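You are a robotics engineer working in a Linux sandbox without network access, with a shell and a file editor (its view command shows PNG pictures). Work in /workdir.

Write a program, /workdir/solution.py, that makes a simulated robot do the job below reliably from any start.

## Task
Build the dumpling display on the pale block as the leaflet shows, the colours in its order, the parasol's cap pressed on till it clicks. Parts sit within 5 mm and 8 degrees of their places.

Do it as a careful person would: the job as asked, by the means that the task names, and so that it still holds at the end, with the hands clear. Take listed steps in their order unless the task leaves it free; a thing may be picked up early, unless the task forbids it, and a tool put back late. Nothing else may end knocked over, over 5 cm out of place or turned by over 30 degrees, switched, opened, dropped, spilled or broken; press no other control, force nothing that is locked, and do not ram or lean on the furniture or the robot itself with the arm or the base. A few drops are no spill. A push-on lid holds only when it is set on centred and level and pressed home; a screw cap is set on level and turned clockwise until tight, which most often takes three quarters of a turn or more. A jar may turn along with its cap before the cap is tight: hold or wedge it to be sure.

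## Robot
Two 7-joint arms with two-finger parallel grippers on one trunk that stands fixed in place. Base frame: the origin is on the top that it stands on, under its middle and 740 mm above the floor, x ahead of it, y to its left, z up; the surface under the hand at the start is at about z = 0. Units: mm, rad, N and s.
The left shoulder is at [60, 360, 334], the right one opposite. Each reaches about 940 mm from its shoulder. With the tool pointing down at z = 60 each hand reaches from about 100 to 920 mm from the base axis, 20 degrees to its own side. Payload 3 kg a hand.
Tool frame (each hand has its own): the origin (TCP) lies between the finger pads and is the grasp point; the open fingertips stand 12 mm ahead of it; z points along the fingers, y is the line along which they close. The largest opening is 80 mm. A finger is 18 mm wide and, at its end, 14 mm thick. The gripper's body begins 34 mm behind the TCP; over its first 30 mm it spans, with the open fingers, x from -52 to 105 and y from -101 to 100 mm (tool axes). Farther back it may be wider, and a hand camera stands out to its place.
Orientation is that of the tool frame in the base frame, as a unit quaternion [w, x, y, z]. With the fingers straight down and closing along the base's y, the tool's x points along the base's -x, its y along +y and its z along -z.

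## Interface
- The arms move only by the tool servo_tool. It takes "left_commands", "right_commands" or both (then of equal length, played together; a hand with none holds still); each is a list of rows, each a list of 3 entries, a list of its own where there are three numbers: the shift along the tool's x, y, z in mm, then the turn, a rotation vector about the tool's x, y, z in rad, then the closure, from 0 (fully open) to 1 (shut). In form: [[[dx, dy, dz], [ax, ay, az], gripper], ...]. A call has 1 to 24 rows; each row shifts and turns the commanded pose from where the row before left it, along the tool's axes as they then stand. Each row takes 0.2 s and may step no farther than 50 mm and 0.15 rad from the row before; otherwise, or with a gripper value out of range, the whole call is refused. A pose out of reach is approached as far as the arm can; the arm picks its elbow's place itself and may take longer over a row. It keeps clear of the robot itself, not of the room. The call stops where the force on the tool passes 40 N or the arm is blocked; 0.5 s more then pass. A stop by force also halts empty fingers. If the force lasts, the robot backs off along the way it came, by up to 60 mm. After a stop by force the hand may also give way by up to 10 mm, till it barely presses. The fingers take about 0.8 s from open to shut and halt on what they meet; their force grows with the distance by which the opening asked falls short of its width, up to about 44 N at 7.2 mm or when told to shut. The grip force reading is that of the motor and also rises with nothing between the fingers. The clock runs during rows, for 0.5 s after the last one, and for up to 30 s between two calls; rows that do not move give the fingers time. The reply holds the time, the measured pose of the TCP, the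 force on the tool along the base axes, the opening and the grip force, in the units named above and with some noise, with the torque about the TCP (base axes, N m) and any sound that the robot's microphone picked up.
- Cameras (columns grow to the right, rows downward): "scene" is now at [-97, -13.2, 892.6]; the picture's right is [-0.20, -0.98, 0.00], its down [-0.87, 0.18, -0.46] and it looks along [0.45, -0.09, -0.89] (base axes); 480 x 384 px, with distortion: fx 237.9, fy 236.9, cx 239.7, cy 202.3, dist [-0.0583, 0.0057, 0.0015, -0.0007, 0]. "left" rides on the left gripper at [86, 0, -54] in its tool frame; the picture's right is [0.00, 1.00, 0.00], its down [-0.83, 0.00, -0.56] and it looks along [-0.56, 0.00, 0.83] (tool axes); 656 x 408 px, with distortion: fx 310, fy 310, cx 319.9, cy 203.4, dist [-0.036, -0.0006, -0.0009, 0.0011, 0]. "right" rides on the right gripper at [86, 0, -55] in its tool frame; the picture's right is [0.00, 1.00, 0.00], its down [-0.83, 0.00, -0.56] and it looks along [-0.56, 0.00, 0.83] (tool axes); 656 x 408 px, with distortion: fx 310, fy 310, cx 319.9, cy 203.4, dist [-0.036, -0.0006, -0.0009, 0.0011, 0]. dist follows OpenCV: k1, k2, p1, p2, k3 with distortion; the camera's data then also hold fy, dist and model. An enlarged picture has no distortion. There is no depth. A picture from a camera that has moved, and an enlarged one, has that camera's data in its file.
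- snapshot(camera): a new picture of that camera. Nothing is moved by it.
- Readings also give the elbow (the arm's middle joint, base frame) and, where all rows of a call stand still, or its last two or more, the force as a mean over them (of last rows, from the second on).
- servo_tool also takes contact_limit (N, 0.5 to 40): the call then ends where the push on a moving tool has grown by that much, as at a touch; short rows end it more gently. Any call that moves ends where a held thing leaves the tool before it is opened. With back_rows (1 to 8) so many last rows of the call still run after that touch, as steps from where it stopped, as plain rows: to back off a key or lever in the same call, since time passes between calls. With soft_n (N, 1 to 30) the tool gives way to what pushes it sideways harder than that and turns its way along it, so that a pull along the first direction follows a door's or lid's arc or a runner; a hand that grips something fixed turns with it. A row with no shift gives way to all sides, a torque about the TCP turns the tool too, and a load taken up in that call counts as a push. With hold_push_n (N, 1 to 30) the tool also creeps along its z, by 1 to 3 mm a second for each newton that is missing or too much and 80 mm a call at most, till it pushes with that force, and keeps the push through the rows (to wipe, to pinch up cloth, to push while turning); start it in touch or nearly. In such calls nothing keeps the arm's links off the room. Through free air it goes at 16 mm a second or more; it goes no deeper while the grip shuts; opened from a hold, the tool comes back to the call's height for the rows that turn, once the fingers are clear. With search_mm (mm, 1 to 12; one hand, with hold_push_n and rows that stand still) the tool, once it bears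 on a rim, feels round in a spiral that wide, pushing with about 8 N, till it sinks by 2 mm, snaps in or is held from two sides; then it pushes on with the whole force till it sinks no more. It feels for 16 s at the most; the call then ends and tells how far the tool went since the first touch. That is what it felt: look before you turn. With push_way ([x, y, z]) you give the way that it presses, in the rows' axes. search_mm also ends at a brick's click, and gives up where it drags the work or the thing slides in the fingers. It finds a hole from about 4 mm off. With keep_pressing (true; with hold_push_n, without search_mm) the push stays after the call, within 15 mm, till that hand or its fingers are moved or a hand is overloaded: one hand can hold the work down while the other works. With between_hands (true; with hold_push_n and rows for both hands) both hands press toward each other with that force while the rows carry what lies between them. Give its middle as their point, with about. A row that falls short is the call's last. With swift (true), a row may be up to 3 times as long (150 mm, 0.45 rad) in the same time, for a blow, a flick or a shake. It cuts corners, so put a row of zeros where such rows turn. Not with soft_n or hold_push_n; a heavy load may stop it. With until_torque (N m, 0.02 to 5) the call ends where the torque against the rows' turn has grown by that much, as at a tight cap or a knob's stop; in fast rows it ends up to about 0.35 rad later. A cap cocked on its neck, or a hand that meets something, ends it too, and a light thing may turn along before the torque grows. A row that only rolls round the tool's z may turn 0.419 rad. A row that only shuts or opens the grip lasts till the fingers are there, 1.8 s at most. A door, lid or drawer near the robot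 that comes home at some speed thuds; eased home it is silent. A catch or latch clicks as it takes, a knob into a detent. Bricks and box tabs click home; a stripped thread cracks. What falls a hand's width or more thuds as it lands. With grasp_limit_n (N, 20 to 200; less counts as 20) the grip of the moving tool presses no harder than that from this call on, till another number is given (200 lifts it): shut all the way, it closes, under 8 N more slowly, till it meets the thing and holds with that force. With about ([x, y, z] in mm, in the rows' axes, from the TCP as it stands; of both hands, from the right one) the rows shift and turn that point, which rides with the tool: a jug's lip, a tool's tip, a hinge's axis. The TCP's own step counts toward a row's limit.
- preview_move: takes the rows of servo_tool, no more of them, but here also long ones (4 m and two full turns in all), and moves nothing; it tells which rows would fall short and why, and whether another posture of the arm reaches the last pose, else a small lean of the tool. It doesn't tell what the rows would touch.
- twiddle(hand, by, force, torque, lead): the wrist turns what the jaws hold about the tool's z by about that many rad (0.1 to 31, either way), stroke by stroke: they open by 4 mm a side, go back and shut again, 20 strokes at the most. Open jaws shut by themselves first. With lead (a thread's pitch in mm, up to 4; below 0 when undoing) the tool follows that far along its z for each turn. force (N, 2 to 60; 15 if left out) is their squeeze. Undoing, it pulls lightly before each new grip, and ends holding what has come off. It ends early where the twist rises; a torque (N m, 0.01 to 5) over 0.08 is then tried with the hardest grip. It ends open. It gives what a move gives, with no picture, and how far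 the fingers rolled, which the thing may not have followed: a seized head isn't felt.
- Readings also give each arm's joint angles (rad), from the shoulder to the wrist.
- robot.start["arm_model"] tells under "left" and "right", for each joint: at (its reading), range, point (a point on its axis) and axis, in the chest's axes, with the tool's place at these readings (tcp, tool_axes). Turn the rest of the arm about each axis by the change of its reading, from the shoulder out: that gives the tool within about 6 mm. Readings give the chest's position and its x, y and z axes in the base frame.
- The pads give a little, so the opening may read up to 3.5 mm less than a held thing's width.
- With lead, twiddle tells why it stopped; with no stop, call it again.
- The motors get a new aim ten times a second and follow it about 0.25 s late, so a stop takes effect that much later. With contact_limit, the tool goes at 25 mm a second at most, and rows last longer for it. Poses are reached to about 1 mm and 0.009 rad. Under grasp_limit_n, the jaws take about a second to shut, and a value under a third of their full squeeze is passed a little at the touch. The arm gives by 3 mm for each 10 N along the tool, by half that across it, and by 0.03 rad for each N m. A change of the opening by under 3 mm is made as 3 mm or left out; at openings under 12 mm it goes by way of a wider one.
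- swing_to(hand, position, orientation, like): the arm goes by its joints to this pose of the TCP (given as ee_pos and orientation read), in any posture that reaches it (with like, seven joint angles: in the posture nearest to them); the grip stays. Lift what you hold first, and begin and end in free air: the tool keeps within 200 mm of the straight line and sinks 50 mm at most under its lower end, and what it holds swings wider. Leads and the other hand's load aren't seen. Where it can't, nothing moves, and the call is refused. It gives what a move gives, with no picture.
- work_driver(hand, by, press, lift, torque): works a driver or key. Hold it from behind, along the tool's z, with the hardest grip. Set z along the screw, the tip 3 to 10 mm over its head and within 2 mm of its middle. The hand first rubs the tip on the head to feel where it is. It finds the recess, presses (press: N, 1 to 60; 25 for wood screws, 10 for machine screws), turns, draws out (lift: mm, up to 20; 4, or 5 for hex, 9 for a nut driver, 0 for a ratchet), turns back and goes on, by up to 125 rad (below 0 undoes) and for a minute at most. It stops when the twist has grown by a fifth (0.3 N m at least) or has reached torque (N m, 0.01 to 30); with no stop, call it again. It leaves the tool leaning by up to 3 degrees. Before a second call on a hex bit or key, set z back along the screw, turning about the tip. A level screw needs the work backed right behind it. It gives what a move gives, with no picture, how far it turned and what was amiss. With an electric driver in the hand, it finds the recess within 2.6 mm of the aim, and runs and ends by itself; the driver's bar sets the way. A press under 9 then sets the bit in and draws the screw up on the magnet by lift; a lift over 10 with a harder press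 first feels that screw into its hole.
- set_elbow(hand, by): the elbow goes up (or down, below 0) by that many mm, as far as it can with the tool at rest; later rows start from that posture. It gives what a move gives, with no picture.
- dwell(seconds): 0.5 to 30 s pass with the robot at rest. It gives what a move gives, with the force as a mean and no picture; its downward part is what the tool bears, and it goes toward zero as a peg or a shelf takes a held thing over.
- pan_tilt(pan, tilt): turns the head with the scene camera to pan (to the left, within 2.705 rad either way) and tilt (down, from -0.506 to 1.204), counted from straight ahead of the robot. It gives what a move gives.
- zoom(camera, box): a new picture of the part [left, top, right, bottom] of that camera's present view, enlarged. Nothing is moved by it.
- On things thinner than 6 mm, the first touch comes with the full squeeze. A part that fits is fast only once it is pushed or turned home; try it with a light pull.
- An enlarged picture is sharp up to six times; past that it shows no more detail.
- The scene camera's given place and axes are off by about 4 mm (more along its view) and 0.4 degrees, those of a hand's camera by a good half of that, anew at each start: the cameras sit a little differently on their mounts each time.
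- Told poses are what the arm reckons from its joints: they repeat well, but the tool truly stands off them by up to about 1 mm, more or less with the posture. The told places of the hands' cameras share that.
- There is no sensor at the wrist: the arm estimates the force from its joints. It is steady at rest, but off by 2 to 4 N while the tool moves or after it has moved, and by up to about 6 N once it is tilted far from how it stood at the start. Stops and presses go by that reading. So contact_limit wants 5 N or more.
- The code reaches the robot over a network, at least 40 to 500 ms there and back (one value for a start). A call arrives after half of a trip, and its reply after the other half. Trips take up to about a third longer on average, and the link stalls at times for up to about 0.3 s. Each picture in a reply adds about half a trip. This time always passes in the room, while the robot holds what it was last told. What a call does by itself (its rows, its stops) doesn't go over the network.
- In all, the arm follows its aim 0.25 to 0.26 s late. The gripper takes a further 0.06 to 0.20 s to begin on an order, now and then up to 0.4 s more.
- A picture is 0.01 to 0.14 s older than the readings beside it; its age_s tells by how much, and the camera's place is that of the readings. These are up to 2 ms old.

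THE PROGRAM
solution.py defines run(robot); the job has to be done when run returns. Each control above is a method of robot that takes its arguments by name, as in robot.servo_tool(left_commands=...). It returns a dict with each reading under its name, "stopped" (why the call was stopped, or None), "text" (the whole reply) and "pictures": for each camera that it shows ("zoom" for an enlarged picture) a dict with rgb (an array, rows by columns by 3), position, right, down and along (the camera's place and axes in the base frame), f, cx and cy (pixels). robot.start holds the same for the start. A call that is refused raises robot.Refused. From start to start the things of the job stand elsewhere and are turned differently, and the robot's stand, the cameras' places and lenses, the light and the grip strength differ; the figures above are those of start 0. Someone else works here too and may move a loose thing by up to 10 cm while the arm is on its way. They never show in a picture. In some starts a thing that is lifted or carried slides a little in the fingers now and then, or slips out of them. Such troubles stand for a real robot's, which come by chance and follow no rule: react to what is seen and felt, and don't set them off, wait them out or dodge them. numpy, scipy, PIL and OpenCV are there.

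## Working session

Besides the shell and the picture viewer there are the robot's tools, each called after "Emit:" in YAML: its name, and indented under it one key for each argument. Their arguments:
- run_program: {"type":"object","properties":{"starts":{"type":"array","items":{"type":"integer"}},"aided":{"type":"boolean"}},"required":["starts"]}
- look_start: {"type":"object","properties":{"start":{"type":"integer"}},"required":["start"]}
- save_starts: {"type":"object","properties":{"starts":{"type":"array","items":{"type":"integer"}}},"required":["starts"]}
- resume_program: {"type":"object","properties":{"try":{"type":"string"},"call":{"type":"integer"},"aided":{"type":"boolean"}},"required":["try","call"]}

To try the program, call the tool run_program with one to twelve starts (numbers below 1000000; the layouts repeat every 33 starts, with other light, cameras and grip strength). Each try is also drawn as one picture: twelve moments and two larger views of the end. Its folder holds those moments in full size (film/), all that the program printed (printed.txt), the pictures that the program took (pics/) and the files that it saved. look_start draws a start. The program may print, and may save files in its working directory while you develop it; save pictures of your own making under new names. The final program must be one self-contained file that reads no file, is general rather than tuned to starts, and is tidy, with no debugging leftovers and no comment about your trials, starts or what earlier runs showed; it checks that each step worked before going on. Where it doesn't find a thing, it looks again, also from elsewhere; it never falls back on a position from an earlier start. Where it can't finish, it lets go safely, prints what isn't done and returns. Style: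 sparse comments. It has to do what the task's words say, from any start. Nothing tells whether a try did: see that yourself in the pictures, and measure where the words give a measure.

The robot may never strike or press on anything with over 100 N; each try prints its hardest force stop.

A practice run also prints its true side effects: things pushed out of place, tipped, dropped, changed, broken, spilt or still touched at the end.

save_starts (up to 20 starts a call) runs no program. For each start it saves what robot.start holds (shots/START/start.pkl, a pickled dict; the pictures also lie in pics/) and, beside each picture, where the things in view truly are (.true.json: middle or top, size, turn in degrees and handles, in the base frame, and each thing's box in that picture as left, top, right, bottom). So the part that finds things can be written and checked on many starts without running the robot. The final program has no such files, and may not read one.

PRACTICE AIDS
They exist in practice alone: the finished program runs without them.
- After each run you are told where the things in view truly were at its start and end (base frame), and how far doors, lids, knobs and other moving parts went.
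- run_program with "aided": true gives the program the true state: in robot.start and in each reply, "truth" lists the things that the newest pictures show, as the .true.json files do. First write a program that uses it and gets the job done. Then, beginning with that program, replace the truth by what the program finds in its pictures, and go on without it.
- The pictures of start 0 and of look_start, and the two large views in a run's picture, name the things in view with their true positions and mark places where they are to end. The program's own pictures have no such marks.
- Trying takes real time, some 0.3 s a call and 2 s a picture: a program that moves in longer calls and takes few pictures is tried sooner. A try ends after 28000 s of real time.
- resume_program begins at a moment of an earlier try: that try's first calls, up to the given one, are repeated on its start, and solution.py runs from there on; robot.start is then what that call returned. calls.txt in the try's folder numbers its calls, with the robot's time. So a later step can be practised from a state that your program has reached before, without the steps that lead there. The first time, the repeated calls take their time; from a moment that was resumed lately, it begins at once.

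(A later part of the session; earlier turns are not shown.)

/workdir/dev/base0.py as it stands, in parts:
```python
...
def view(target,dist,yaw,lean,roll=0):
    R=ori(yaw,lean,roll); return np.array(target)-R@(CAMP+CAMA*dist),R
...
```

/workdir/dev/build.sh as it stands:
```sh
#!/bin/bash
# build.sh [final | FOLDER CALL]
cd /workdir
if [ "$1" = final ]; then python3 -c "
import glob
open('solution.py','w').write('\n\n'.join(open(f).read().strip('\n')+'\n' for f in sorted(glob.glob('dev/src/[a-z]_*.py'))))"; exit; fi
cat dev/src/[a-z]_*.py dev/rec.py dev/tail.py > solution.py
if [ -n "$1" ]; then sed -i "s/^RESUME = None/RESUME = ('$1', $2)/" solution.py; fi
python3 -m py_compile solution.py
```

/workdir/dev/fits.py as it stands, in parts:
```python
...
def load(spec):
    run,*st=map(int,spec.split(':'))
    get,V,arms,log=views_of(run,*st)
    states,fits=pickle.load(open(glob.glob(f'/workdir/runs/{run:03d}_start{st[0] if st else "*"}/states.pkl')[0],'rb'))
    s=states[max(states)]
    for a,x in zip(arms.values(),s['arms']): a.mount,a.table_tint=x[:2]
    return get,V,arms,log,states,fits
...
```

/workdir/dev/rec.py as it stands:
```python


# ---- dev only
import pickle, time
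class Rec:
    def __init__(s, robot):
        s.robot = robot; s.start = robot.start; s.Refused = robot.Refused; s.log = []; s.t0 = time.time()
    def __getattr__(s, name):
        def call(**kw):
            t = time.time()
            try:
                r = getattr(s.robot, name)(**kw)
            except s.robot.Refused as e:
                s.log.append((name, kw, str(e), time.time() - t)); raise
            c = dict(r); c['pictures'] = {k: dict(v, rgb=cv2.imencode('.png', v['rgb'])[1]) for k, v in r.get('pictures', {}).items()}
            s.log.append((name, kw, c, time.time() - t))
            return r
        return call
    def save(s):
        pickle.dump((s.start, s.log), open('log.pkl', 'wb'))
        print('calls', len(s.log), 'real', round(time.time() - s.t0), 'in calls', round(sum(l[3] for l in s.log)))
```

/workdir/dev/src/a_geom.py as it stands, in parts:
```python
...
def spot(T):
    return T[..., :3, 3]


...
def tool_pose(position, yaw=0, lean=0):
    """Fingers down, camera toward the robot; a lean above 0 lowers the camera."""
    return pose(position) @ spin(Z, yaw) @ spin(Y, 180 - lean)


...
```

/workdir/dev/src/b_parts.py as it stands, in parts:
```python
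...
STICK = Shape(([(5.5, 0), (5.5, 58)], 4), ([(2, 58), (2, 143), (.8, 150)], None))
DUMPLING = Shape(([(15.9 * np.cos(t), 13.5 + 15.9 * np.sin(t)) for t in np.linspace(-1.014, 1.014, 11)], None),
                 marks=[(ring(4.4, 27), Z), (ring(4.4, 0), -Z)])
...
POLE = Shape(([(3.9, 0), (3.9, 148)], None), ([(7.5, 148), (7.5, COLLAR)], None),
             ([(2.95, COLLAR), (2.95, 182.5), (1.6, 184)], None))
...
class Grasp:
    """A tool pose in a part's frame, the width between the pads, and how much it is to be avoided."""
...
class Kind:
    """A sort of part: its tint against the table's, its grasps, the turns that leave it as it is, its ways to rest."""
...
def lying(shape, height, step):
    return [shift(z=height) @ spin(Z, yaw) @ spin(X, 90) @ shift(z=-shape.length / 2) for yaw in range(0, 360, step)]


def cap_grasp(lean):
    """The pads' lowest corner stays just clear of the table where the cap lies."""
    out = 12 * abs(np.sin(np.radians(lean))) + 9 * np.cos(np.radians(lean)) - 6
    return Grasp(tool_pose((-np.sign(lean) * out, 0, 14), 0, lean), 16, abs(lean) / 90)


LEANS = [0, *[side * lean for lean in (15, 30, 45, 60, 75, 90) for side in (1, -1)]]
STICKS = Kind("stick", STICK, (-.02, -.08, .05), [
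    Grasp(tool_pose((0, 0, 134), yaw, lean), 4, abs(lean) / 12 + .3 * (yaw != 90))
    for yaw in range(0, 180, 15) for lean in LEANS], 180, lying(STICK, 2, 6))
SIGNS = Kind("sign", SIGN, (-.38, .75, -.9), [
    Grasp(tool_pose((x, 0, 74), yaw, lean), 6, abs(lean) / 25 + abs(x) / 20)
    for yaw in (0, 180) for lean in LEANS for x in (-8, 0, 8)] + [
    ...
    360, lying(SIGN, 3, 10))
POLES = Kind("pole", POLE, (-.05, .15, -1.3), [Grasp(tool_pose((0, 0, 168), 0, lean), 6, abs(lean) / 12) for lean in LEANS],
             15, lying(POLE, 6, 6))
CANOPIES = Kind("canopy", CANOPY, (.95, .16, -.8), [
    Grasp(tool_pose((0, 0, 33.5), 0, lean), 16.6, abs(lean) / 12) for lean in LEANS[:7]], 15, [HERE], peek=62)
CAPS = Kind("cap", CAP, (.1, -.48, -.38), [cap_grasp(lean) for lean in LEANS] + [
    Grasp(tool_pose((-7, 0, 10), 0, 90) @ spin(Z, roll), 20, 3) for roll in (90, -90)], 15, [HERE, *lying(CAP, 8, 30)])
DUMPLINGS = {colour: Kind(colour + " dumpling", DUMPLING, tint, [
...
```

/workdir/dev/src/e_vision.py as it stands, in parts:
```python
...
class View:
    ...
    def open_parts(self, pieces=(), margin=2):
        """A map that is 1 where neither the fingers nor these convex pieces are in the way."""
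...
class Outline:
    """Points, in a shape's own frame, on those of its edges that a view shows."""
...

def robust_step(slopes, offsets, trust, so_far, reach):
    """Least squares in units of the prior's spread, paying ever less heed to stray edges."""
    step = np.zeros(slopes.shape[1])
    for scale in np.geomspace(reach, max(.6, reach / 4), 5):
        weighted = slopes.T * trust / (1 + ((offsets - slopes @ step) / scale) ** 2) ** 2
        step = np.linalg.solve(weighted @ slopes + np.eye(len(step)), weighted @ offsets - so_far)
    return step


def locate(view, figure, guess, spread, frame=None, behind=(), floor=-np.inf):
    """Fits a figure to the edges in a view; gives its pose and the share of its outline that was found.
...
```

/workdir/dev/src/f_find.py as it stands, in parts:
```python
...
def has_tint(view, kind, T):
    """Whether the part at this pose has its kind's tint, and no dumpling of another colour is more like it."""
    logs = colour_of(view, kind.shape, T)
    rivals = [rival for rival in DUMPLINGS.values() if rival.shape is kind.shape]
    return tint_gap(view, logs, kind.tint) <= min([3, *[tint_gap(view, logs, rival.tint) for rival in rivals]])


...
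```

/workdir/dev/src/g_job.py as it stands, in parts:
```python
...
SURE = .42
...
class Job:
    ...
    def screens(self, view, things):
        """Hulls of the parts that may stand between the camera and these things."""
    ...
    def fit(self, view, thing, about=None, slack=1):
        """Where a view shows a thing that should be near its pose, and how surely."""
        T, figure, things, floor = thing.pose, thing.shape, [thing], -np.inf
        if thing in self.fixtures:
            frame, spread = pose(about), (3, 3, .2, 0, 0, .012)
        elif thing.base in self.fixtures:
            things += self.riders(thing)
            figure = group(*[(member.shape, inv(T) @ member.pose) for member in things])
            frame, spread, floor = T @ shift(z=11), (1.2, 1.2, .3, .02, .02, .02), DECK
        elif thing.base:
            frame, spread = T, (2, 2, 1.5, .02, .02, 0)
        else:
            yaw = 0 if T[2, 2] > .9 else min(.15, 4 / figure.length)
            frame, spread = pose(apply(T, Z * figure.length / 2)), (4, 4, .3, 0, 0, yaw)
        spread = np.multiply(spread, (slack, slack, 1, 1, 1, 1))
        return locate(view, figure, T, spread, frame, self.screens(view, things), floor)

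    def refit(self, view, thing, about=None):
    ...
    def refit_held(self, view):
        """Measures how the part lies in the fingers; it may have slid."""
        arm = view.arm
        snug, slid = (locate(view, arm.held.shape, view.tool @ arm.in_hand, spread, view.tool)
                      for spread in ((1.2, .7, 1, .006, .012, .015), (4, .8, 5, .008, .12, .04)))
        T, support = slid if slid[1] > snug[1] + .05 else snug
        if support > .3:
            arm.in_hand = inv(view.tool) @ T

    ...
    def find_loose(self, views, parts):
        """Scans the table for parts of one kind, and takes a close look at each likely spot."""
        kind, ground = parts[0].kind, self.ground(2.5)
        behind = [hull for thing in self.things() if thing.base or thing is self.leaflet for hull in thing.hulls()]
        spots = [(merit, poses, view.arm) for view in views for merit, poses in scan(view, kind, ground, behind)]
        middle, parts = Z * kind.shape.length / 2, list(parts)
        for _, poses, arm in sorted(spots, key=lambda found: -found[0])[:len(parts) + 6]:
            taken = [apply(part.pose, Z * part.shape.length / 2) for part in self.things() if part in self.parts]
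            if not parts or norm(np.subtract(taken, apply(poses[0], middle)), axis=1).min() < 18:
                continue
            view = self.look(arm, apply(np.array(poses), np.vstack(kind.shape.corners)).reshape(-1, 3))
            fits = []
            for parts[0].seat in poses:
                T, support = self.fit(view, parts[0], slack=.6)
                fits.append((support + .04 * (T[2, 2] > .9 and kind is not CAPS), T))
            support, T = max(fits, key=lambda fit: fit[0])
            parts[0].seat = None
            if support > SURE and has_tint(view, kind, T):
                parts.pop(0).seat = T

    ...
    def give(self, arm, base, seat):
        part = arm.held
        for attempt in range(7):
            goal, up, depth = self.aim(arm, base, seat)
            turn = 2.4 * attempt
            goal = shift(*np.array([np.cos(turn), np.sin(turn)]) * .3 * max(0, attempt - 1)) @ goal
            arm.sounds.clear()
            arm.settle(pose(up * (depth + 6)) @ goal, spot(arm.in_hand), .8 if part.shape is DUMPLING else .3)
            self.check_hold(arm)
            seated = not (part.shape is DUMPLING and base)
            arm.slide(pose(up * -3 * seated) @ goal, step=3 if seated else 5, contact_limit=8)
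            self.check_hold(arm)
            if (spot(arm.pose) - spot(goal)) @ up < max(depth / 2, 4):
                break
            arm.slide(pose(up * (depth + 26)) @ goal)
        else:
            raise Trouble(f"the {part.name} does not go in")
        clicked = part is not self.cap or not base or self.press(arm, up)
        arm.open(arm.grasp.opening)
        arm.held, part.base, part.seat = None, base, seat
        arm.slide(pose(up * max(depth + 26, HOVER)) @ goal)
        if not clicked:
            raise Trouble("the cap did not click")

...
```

Emit:
run_program:
  starts: [11]

```text
start 11: the program ran to its end; ended at 281 s after 180 calls; force stops 0; side effects: none; picture: runs/019_start11/film.png
truly, at the start (base frame, mm): bamboo stick middle [221.0, -278.0, 85.0], turned -84.0 degrees; bamboo stick middle [226.0, -322.0, 85.0], turned -84.0 degrees; bamboo stick middle [231.0, -367.0, 85.0], turned -84.0 degrees; bamboo stick middle [236.0, -412.0, 85.0], turned -84.0 degrees; green dumpling middle [251.0, 248.0, 18.0], turned -94.0 degrees; white dumpling middle [379.0, 301.0, 18.0], turned -94.0 degrees; pink dumpling middle [199.0, 377.0, 18.0], turned -94.0 degrees; brown dumpling middle [312.0, 244.0, 18.0], turned -94.0 degrees; yellow dumpling middle [260.0, 372.0, 18.0], turned -94.0 degrees; green dumpling middle [322.0, 367.0, 18.0], turned -94.0 degrees; green dumpling middle [194.0, 315.0, 18.0], turned -94.0 degrees; white dumpling middle [317.0, 305.0, 18.0], turned -94.0 degrees; pink dumpling middle [374.0, 239.0, 18.0], turned -94.0 degrees; brown dumpling middle [189.0, 253.0, 18.0], turned -94.0 degrees; yellow dumpling middle [384.0, 362.0, 18.0], turned -94.0 degrees; green dumpling middle [256.0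, 310.0, 18.0], turned -94.0 degrees
truly, at the end (base frame, mm): bamboo stick middle [173.0, -267.0, 25.0], turned -106.0 degrees; bamboo stick middle [226.0, -322.0, 85.0], turned -84.0 degrees; bamboo stick middle [231.0, -367.0, 85.0], turned -84.0 degrees; bamboo stick middle [236.0, -411.0, 85.0], turned -84.0 degrees; green dumpling middle [251.0, 248.0, 18.0], turned -94.0 degrees; white dumpling middle [379.0, 301.0, 18.0], turned -94.0 degrees; pink dumpling middle [199.0, 377.0, 18.0], turned -94.0 degrees; brown dumpling middle [312.0, 244.0, 18.0], turned -94.0 degrees; yellow dumpling middle [260.0, 372.0, 18.0], turned -94.0 degrees; green dumpling middle [322.0, 367.0, 18.0], turned -94.0 degrees; green dumpling middle [194.0, 315.0, 18.0], turned -94.0 degrees; white dumpling middle [317.0, 305.0, 18.0], turned -94.0 degrees; pink dumpling middle [374.0, 239.0, 18.0], turned -94.0 degrees; brown dumpling middle [189.0, 253.0, 18.0], turned -94.0 degrees; yellow dumpling middle [384.0, 362.0, 18.0], turned -94.0 degrees; green dumpling middle [256.0, 310.0, 18.0], turned -94.0 degrees
stick: the stick does not go in
stick: there is no way to bring the stick to its place
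stick: there is no way to bring the stick to its place
stick: there is no way to bring the stick to its place
stick: there is no way to bring the stick to its place
stick: there is no way to bring the stick to its place
Stopped: the stick could not be put in its place. Not done: stick, stick, stick, stick, green dumpling, brown dumpling, green dumpling, brown dumpling, white dumpling, yellow dumpling, white dumpling, yellow dumpling, pink dumpling, green dumpling, pink dumpling, green dumpling, sign, pole, canopy, cap
calls 180 real 540 in calls 356
robot time 216
```

```bash
cd /workdir; cat > dev/tr.sh <<'EOF'
grep -v -e '  found [gbwyp][rhei]' /workdir/runs/$1*/trace.txt | sed 's/np.float64//g; s/np.int64//g; s/array//g; s/  */ /g; s/ dumpling//' | cut -c1-150
EOF
chmod +x dev/tr.sh; dev/tr.sh 019 | head -90
```

```text
11 12s fixtures block [206.1 -42.6 -89.9] leaflet [476.7 -43.9 -0.1] tray [282.2 310.3 -94.4] rack [ 255.1 -339.3 -83.4] ((592.6849065344863), (648))
29 45s SURVEY 14
36 53s fixtures block [210.4 -43.8 -90. ] leaflet [480.7 -44.2 -0.1] tray [287.9 308.2 -94.2] rack [ 262.2 -338.8 -83.2] ((592.6849065344863), (648))
50 53s found canopy (([ 336.3, -543.6, 0. ]), ([0., 0., 1.]))
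51 53s found cap (([ 382. , -318.2, 8. ]), ([-1. , -0.1, 0. ]))
51 53s mounts [-1.3 0.5 -0.2 -0.2 -0. -0. ] [ 1.5 4.4 5.9 -0.1 -0.1 -0. ] block [210.4 -43.8 0.1 0. 0. -90. ]
51 53s INSTALL 0 stick
51 53s take stick right [ 0. 0. 134. 115.4 -88.5 47.8] at [ 224.8 -277.7 10. ]
54 93s fit rack 0.70 d [-0.4 1.7 -0.2] [ 0. 0. -0.4]
54 93s fit stick 0.87 d [ 0.2 -0.4 0. ] [ 0.1 -1. -0.1]
55 97s slide 9 off [ 0.3 1.1 -0.7] F [1.1, 2.3, -3.6] w 23.9 []
57 100s took w 2.7 inhand [ -94.6 -0.5 93.9 -115. 88.4 -48.3]
57 100s give stick block
59 102s held d [ 0.4 -1.1 0.4] [ 0. -0.1 0.2]
59 102s fit block 0.90 d [ 0.5 -0.7 -0.1] [ 0. 0. -0.1]
63 107s settled [0. 0.4 0.2]
64 109s slide 8 STOP off [ 0.4 -0.1 23.7] F [0.7, 1.7, -2.7] w 2.7 []
67 111s held d [0.1 0.3 2.5] [ 0. -1.7 0.1]
67 111s fit block 0.89 d [-0. 0. -0.1] [0. 0. 0.]
71 116s settled [-0.1 -0. -0. ]
72 118s slide 8 STOP off [ 0.6 0.6 23.1] F [2.9, 0.5, -0.2] w 2.7 []
75 120s held d [0.9 0.2 0.7] [-0. -0.3 -0.2]
75 120s fit block 0.88 d [ 0.1 0.2 -0. ] [ 0. 0. -0.]
76 121s settled [ 0.2 -0.2 -0.4]
77 123s slide 8 STOP off [ 0.1 1. 23.4] F [2.7, 0.3, -1.2] w 2.9 []
80 125s held d [ 0.7 -0.1 1. ] [-0. 1.1 0.7]
80 125s fit block 0.86 d [-0.2 -0.1 -0.1] [0. 0. 0.]
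84 130s settled [ 0.4 -0.8 0.3]
85 132s slide 8 STOP off [-0.1 0.8 23.2] F [2.0, 1.1, -1.7] w 2.9 []
88 134s held d [ 2.3 -1.4 1.8] [ 0.1 -0.3 -0.1]
88 134s fit block 0.89 d [0.1 0.1 0. ] [ 0. 0. -0.]
92 139s settled [-0. -0. -0.1]
93 141s slide 8 STOP off [ 0.4 0.1 23.5] F [1.0, 1.1, -1.2] w 2.9 []
96 143s held d [-1.8 2.6 0.7] [-0.2 -1.6 -0.4]
96 143s fit block 0.89 d [-0. 0. 0.1] [ 0. 0. -0.]
98 146s settled [ 0. -0.2 0.3]
99 147s slide 8 STOP off [-0.1 0.2 22.1] F [0.9, 2.8, -1.2] w 2.9 []
102 149s held d [-0.4 1.6 -0.2] [-0.1 0.2 -0.7]
102 149s fit block 0.89 d [0.2 0.1 0. ] [0. 0. 0.]
103 151s settled [ 0. 0.2 -0.1]
104 153s slide 8 STOP off [ 0.6 0.6 21.6] F [2.9, 0.0, -0.3] w 2.9 []
105 154s !! give the stick does not go in
105 154s give stick rack
107 156s held d [1.1 2.7 0.8] [-0.2 0.3 -1.2]
107 156s fit rack 0.64 d [-0. 0.2 -0.2] [0. 0. 0.1]
111 161s settled [-0.2 0.1 0.8]
112 163s slide 8 STOP off [ 0.4 -0.2 21.9] F [1.3, 2.1, 0.9] w 2.9 []
115 165s held d [1.2 4.3 1.4] [-0.3 0.5 -0.7]
115 165s fit rack 0.68 d [ 0. -0.2 -0.2] [ 0. 0. -0.]
119 170s settled [ 0.6 -0.3 0.4]
120 172s slide 8 STOP off [-0.3 0. 21.9] F [1.2, 2.7, -1.4] w 2.9 []
123 174s held d [-0.1 1.4 2.2] [-0.1 0.4 -0.2]
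123 174s fit rack 0.71 d [-0. -0. -0.1] [0. 0. 0.]
127 179s settled [0.9 0.1 0.2]
128 181s slide 8 STOP off [-0.5 0.3 20. ] F [1.7, 3.5, -0.7] w 2.9 []
131 182s held d [-0.5 1.1 3.8] [-0.1 0.5 -0.2]
131 182s fit rack 0.71 d [-0.2 0.1 -0. ] [ 0. 0. -0.]
135 188s settled [ 0.4 0.2 -0.3]
136 190s slide 8 STOP off [-0.5 0.1 16.8] F [1.1, 3.6, -0.8] w 2.9 []
139 192s held d [0.3 0.5 2.4] [-0.1 0.5 -0.1]
139 192s fit rack 0.69 d [ 0.2 -0. -0.1] [0. 0. 0.]
143 197s settled [0.3 0.9 0.2]
144 199s slide 8 STOP off [ 0.1 0.4 15.4] F [2.7, 3.4, 0.1] w 2.9 []
147 201s held d [-0.6 1.8 2.8] [-0.1 0. -0.3]
147 201s fit rack 0.70 d [-0. -0.1 0. ] [ 0. 0. -0.]
151 206s settled [-0.1 0.1 0.2]
152 209s slide 8 STOP off [-0.3 -0.3 12.7] F [2.6, 2.4, 0.4] w 2.9 []
154 211s SURVEY 1
160 216s fixtures block [211.1 -44.2 -90. ] leaflet [480.7 -44.3 -0.1] tray [288.1 308.2 -94.2] rack [ 262.3 -338.5 -83.4] ((592.6849065344863), (648)
161 216s fit stick 0.10 d [ 0.2 0.3 -0. ] [0.1 0.3 0.1]
162 216s fit stick 0.17 d [6.3 5.8 0. ] [-1.2 1.9 0. ]
163 216s fit stick 0.40 d [ 8.3 -2.4 0.2] [ 0.5 1.7 -0.1]
164 216s fit stick 0.33 d [ 0.5 -6.4 -0. ] [-1. 0.3 -0. ]
165 216s found stick (([ 229.4, -332.5, 2. ]), ([-0.8, 0.6, 0. ]))
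179 216s found canopy (([ 336.7, -543.6, 0. ]), ([0., 0., 1.]))
180 216s found cap (([ 382.3, -318.3, 8. ]), ([-1. , -0.1, 0. ]))
180 216s !! install the stick could not be put in its place
```

View /workdir/runs/019_start11/film.png

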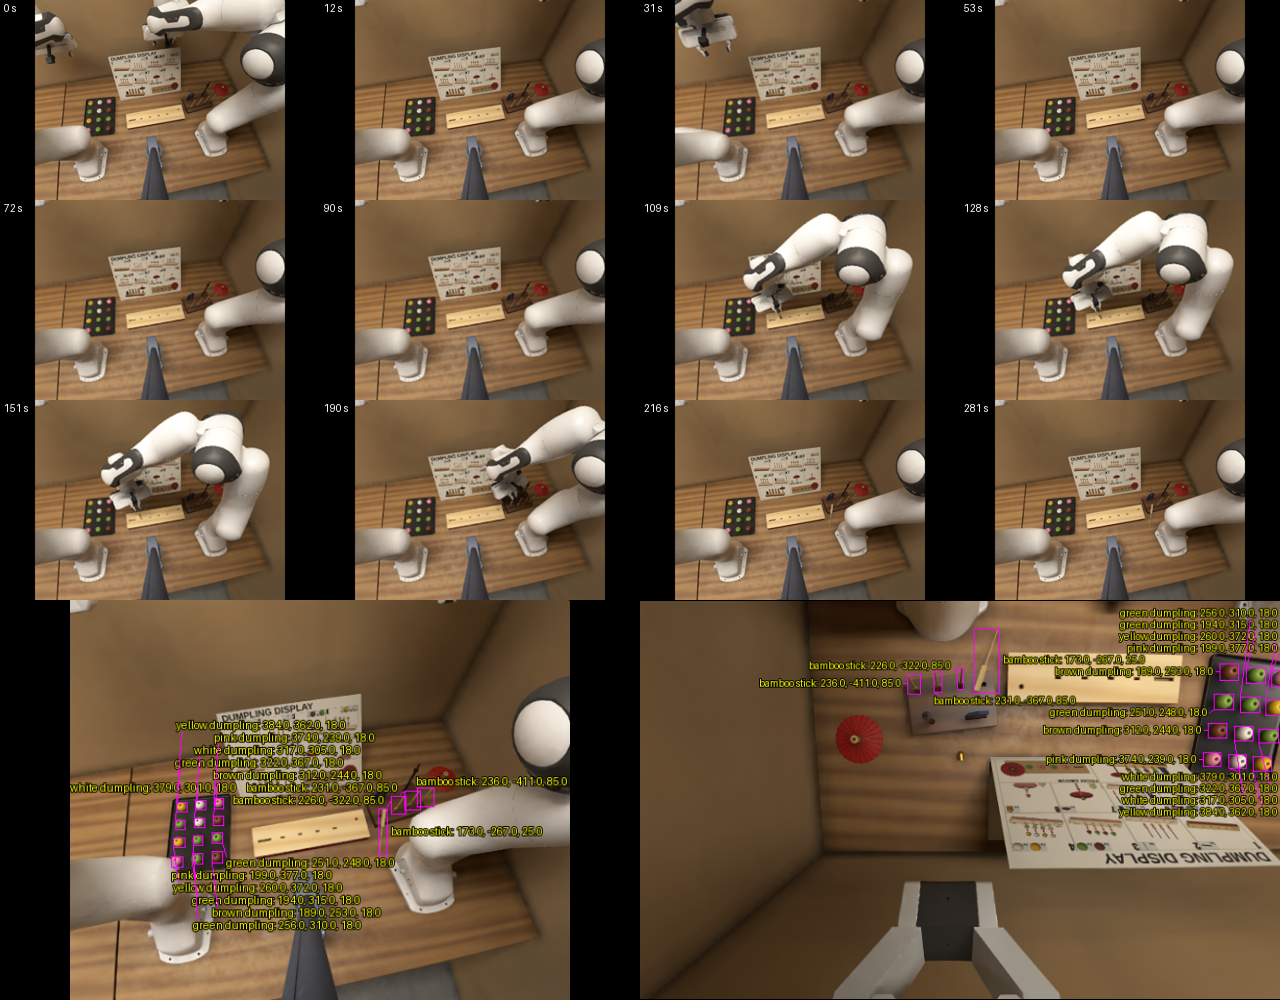

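```bash
cd /workdir; python3 - 19 54 59 67 88 102 131 < dev/fits.py
```

```text
(no output)
```

View /tmp/o.png

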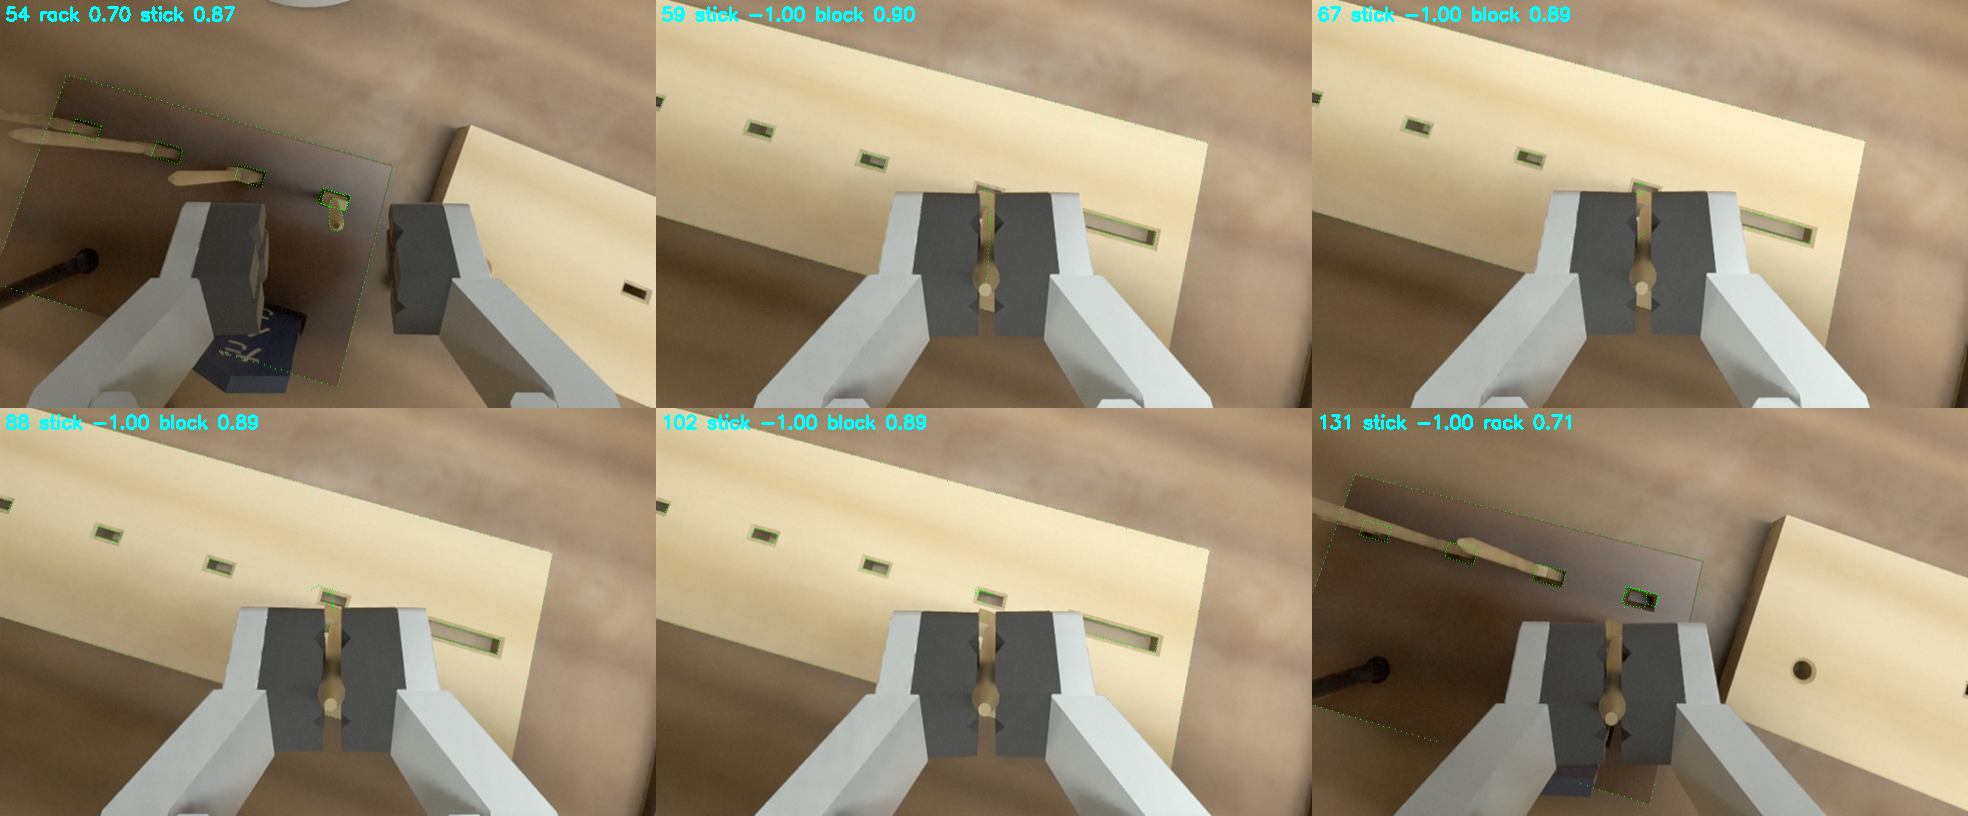

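```bash
cd /workdir; cat > /tmp/h1.py <<'EOF'
import sys; sys.path.insert(0,'/workdir')
from dev.fits import *
for run in ('16','19'):
    get,V,arms,log,states,fits=load(run); k=0
    for c,n,T0,T,s in fits:
        if s!=-1: continue
        k+=1
        if k>12: break
        v=get(c); sh=SH.get(n,DUMPLING); line=Outline(v,sh,T0,v.open_parts())
        f=[locate(v,sh,T0,sp,v.tool) for sp in ((1.2,.7,1,.006,.012,.015),(4,.8,5,.008,.12,.04))]
        print(run,c,n,len(line.points),round(np.ptp(line.points[:,2]) if len(line.points) else 0),[round(x[1],2) for x in f],[(spot(x[0])-spot(T0)).round(1) for x in f])
EOF
python3 - < /tmp/h1.py
```

```text
16 57 stick 133 150 [np.float64(0.9), np.float64(0.9)] [array([-0.1,  0.4,  0.6]), array([-0.2,  0.4,  0.7])]
16 72 stick 134 150 [np.float64(0.83), np.float64(0.83)] [array([ 0.1, -1.1,  0.4]), array([ 0.1, -1.1,  0.5])]
16 87 stick 133 150 [np.float64(0.87), np.float64(0.87)] [array([ 0.3, -0.5,  0.4]), array([ 0.2, -0.5,  0.7])]
16 102 stick 135 150 [np.float64(0.83), np.float64(0.85)] [array([ 0.1, -1.4,  0.7]), array([-0. , -1.3,  1.2])]
16 119 green dumpling 129 25 [np.float64(0.88), np.float64(0.88)] [array([ 0.9,  0.2, -0.1]), array([ 0.9,  0.3, -0.3])]
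16 134 brown dumpling 168 23 [np.float64(0.73), np.float64(0.73)] [array([-0. , -0.4, -0.2]), array([ 0. , -0.6, -0.4])]
16 173 green dumpling 140 23 [np.float64(0.66), np.float64(0.76)] [array([-1.2, -0.3,  0.8]), array([-0.9, -0.3,  0.7])]
16 208 green dumpling 126 25 [np.float64(0.86), np.float64(0.86)] [array([0.9, 0.5, 0.1]), array([0.8, 0.6, 0.1])]
16 222 brown dumpling 133 25 [np.float64(0.71), np.float64(0.74)] [array([ 1.1,  0. , -0.3]), array([ 1.1,  0.1, -0.8])]
16 238 white dumpling 125 25 [np.float64(0.73), np.float64(0.74)] [array([-0.3, -0.4, -0. ]), array([-0.4, -0.4, -0.1])]
16 271 white dumpling 181 23 [np.float64(0.79), np.float64(0.79)] [array([-0.3, -0.6,  0. ]), array([-0.2, -0.6, -0.1])]
16 285 yellow dumpling 140 23 [np.float64(0.81), np.float64(0.82)] [array([ 0.2, -0.6,  0.1]), array([ 0.1, -0.5, -0. ])]
19 59 stick 12 149 [np.float64(0.65), np.float64(0.68)] [array([-0.3, -1.2, -0. ]), array([-3.2, -4. , -2.3])]
19 67 stick 23 143 [np.float64(0.58), np.float64(0.79)] [array([-3.3, -2.4,  0.3]), array([-1.9, -0.2, -1.7])]
19 75 stick 17 143 [np.float64(0.57), np.float64(0.45)] [array([-1.1, -0.1,  0.1]), array([-2.4, -0.6, -1.8])]
19 80 stick 21 143 [np.float64(0.51), np.float64(0.81)] [array([ 0.1,  0. , -0. ]), array([-1.2, -0.4, -0.2])]
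19 88 stick 13 143 [np.float64(0.57), np.float64(0.55)] [array([-2.4, -2.1,  0.4]), array([-2.1, -1.8, -1.6])]
19 96 stick 30 143 [np.float64(0.53), np.float64(0.73)] [array([-1.9,  2.6,  0. ]), array([-0. ,  2.7, -1.8])]
19 102 stick 21 85 [np.float64(0.66), np.float64(0.66)] [array([-0. ,  1.7, -0.1]), array([ 0.3,  3.1, -1.1])]
19 107 stick 17 85 [np.float64(0.69), np.float64(0.67)] [array([-2.2,  2.1,  0.2]), array([-2.2,  1.7, -1.3])]
19 115 stick 26 143 [np.float64(0.66), np.float64(0.71)] [array([-3.2,  3.3,  0.1]), array([-3.3,  3.4, -0.3])]
19 123 stick 32 85 [np.float64(0.65), np.float64(0.7)] [array([-1.8,  0.9,  0.1]), array([-1.8,  0.7, -1.7])]
19 131 stick 34 143 [np.float64(0.62), np.float64(0.7)] [array([-2.5, -0.5,  0.3]), array([-2.6,  0. , -3. ])]
19 139 stick 44 85 [np.float64(0.55), np.float64(0.61)] [array([-1.8, -0.7,  0.2]), array([-1.9, -0.3, -1.5])]
```

```bash
cd /workdir; python3 - <<'EOF'
from dev.ed import *
rep(B,'''STICKS = Kind("stick", STICK, (-.02, -.08, .05), [
    Grasp(tool_pose((0, 0, 134), yaw, lean), 4, abs(lean) / 12 + .3 * (yaw != 90))''','''STICKS = Kind("stick", STICK, (-.02, -.08, .05), [
    Grasp(tool_pose((0, 0, 134), yaw, lean), 4, abs(lean) / 12 + blindness(lean) + .3 * (yaw != 90))''')
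rep(B,'6, abs(lean) / 25 + abs(x) / 20)','6, abs(lean) / 25 + blindness(lean) / 2 + abs(x) / 20)')
rep(B,'''[Grasp(tool_pose((0, 0, 168), 0, lean), 6, abs(lean) / 12) for lean in LEANS],
             15, lying(POLE, 6, 6))''','''[
    Grasp(tool_pose((0, 0, 168), 0, lean), 6, abs(lean) / 12 + blindness(lean)) for lean in LEANS], 15, lying(POLE, 6, 6))''')
rep(B,'''LEANS = [0,''','''def blindness(lean):
    """Leant this far, the fingers hide a thin part's foot from the hand camera."""
    return 14 * (lean < -30)


LEANS = [0,''')
rep(E_,'''def robust_step(''','''def in_sight(view, figure, T, behind=(), floor=-np.inf):
    return len(Outline(view, figure, T, view.open_parts(behind), floor).points) > 55


def robust_step(''')
rep(G,'''        return locate(view, figure, T, spread, frame, self.screens(view, things), floor)
''','''        behind = self.screens(view, things)
        if not in_sight(view, figure, T, behind, floor):
            return T, SURE
        return locate(view, figure, T, spread, frame, behind, floor)
''')
rep(G,'''        """Where a view shows a thing that should be near its pose, and how surely."""''','''        """Where a view shows a thing that should be near its pose, and how surely: just SURE if it is out of sight."""''')
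rep(G,'''        arm = view.arm
        snug, slid =''','''        arm = view.arm
        if not in_sight(view, arm.held.shape, view.tool @ arm.in_hand):
            return
        snug, slid =''')
rep(G,"if support > .3:\n            arm.in_hand","if support > SURE:\n            arm.in_hand")
rep(G,"< max(depth / 2, 4):","< max(depth / 3, 4):")
rep(G,'''            if support > SURE and has_tint(view, kind, T):''','''            if support > SURE + .05 and has_tint(view, kind, T):''')
EOF
(python3 - 0 4 5 14 30 < dev/t5.py > /tmp/a.txt &  python3 - 11 17 20 28 < dev/t5.py; wait; cat /tmp/a.txt)
```

```text
11: stL15:7 stL30:8 stL30:10 stL30:16 L-45:6 L-30:6 R0:5 L-45:8 L-15:4 L-45:7 L-30:5 L-15:5 L-60:13 R15:10 L-30:8 L-45:6 siR45:16 poR-30:5 caR-30:4 caL-90:13 caR-75:10 32 s
17: stR-30:4 stL0:5 stL0:6 stL15:6 L-30:6 L-15:4 L-15:4 L-45:7 L-15:4 L-30:5 L-15:4 L0:6 L-45:7 R15:8 L0:4 L-30:5 siR-30:5 poR-15:4 caR-45:6 ca-:inf ca-:inf 19 s
20: stR0:1 stR0:2 stR0:3 stR-15:3 L-30:5 L-15:4 L-30:6 R0:6 L0:4 R15:7 L-15:4 L-15:6 R-30:13 R15:7 L0:4 L-30:5 siR-30:12 poR0:1 caL0:5 caR45:5 ca-:inf 19 s
28: stR-15:4 stR-15:3 stR0:3 stR0:2 R0:4 L15:4 L-30:5 R-15:8 L0:3 R15:6 L-15:4 L-15:4 R-30:11 R15:7 L0:3 L-30:5 siR-45e:5 poR0:1 caR-30:4 ca-:inf ca-:inf 19 s
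0: stR0:2 stR0:3 stR0:3 stR15:3 R0:6 L-15:4 L-15:4 R-15:9 L0:3 L-30:5 L-15:4 L0:4 R15:9 R0:6 L0:4 L-30:5 siR-30:5 poR0:2 caL-45:13 caR60:6 ca-:inf 18 s
4: stR0:2 stR0:2 stR0:3 stR0:2 L-30:5 L-15:4 L-30:6 L-30:5 L0:4 R15:8 L-15:4 L-15:6 R-30:12 R15:7 L0:3 L-30:5 siR-30:5 poR0:1 caL0:4 caL-90:24 caL-90:19 15 s
5: stR-30:4 stR-30:6 stR30:7 stR30:7 R0:5 L-15:5 L-30:6 L-45:7 L-15:4 R15:7 L-30:4 L-15:5 L-60:15 R15:7 L0:4 L-30:6 siR-45e:5 poR-15:2 caR-45:6 ca-:inf ca-:inf 25 s
14: stR-15:4 stR-15:5 stR30:6 stR-15:4 L-15:4 L0:3 L-15:4 L-15:6 L0:3 L-30:5 L15:3 L0:4 R0:6 L-30:5 L0:4 L-15:4 siL0:4 poR15:2 caL30:16 ca-:inf ca-:inf 17 s
30: stR0:1 stR0:3 stR-15:3 stR-15:4 L15:4 L0:3 L0:3 R0:7 L0:3 L-15:4 L0:3 L0:3 L-30:5 L-15:5 L0:4 L15:4 siR-30:5 poR0:1 caR-45:4 ca-:inf ca-:inf 14 s
```

```bash
cd /workdir; python3 - <<'EOF'
from dev.ed import *
sub(B,'def cap_grasp(','def blindness(','''def reach(lean):
    """How far the fingertips' lowest corner lies below the TCP."""
    return 12 * np.cos(np.radians(lean)) + 9 * abs(np.sin(np.radians(lean)))


''')
rep(B,'Grasp(tool_pose((0, 0, 33.5), 0, lean), 16.6','Grasp(tool_pose((0, 0, 21.5 + reach(lean)), 0, lean), 16.6')
rep(B,'''[cap_grasp(lean) for lean in LEANS] + [
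''','''[
    Grasp(tool_pose((np.sign(lean) * (6 - reach(90 - abs(lean))), 0, 14), 0, lean), 16, abs(lean) / 90) for lean in LEANS] + [
''')
EOF
dev/build.sh
```

```text
(no output)
```

Emit:
run_program:
  starts: [5]

```text
start 5: the program ran to its end; ended at 863 s after 453 calls; force stops 0; side effects: none; picture: runs/020_start5/film.png
truly, at the start (base frame, mm): bamboo stick middle [288.0, -326.0, 85.0], turned -89.0 degrees; bamboo stick middle [289.0, -371.0, 85.0], turned -89.0 degrees; bamboo stick middle [290.0, -416.0, 85.0], turned -89.0 degrees; bamboo stick middle [290.0, -461.0, 85.0], turned -89.0 degrees; green dumpling middle [266.0, 245.0, 18.0], turned -91.0 degrees; white dumpling middle [391.0, 304.0, 18.0], turned -91.0 degrees; pink dumpling middle [207.0, 371.0, 18.0], turned -91.0 degrees; brown dumpling middle [328.0, 244.0, 18.0], turned -91.0 degrees; yellow dumpling middle [268.0, 369.0, 18.0], turned -91.0 degrees; green dumpling middle [330.0, 368.0, 18.0], turned -91.0 degrees; green dumpling middle [205.0, 309.0, 18.0], turned -91.0 degrees; white dumpling middle [329.0, 306.0, 18.0], turned -91.0 degrees; pink dumpling middle [390.0, 242.0, 18.0], turned -91.0 degrees; brown dumpling middle [204.0, 247.0, 18.0], turned -91.0 degrees; yellow dumpling middle [392.0, 366.0, 18.0], turned -91.0 degrees; green dumpling middle [267.0, 307.0, 18.0], turned -91.0 degrees
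truly, at the end (base frame, mm): bamboo stick middle [307.0, 43.0, 85.0], turned -90.0 degrees; green dumpling middle [307.0, 43.0, 81.0], turned -87.0 degrees; white dumpling middle [314.0, -67.0, 108.0], turned -78.0 degrees; pink dumpling middle [315.0, -67.0, 135.0], turned -120.0 degrees; brown dumpling middle [313.0, -12.0, 81.0], turned -92.0 degrees; yellow dumpling middle [314.0, -12.0, 108.0], turned -92.0 degrees; green dumpling middle [310.0, -123.0, 135.0], turned -46.0 degrees; green dumpling middle [313.0, -66.0, 81.0], turned -118.0 degrees; white dumpling middle [305.0, 43.0, 108.0], turned -43.0 degrees; pink dumpling middle [304.0, 43.0, 135.0], turned -46.0 degrees; brown dumpling middle [310.0, -122.0, 81.0], turned -62.0 degrees; yellow dumpling middle [310.0, -123.0, 108.0], turned -17.0 degrees; green dumpling middle [315.0, -13.0, 135.0], turned -120.0 degrees; blue sign middle [353.0, -345.0, 63.0], turned -89.0 degrees; parasol pole middle [327.0, -201.0, 102.0], turned -43.0 degrees; parasol canopy middle [325.0, -204.0, 165.0], turned 26.0 degrees
stick: the stick is not where it was
white dumpling: the white dumpling is not where it was
yellow dumpling: no room for the right hand
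sign: the sign is not where it was
canopy: no room for the right hand
heard 448 snap
calls 453 real 1672 in calls 1276
robot time 863
```

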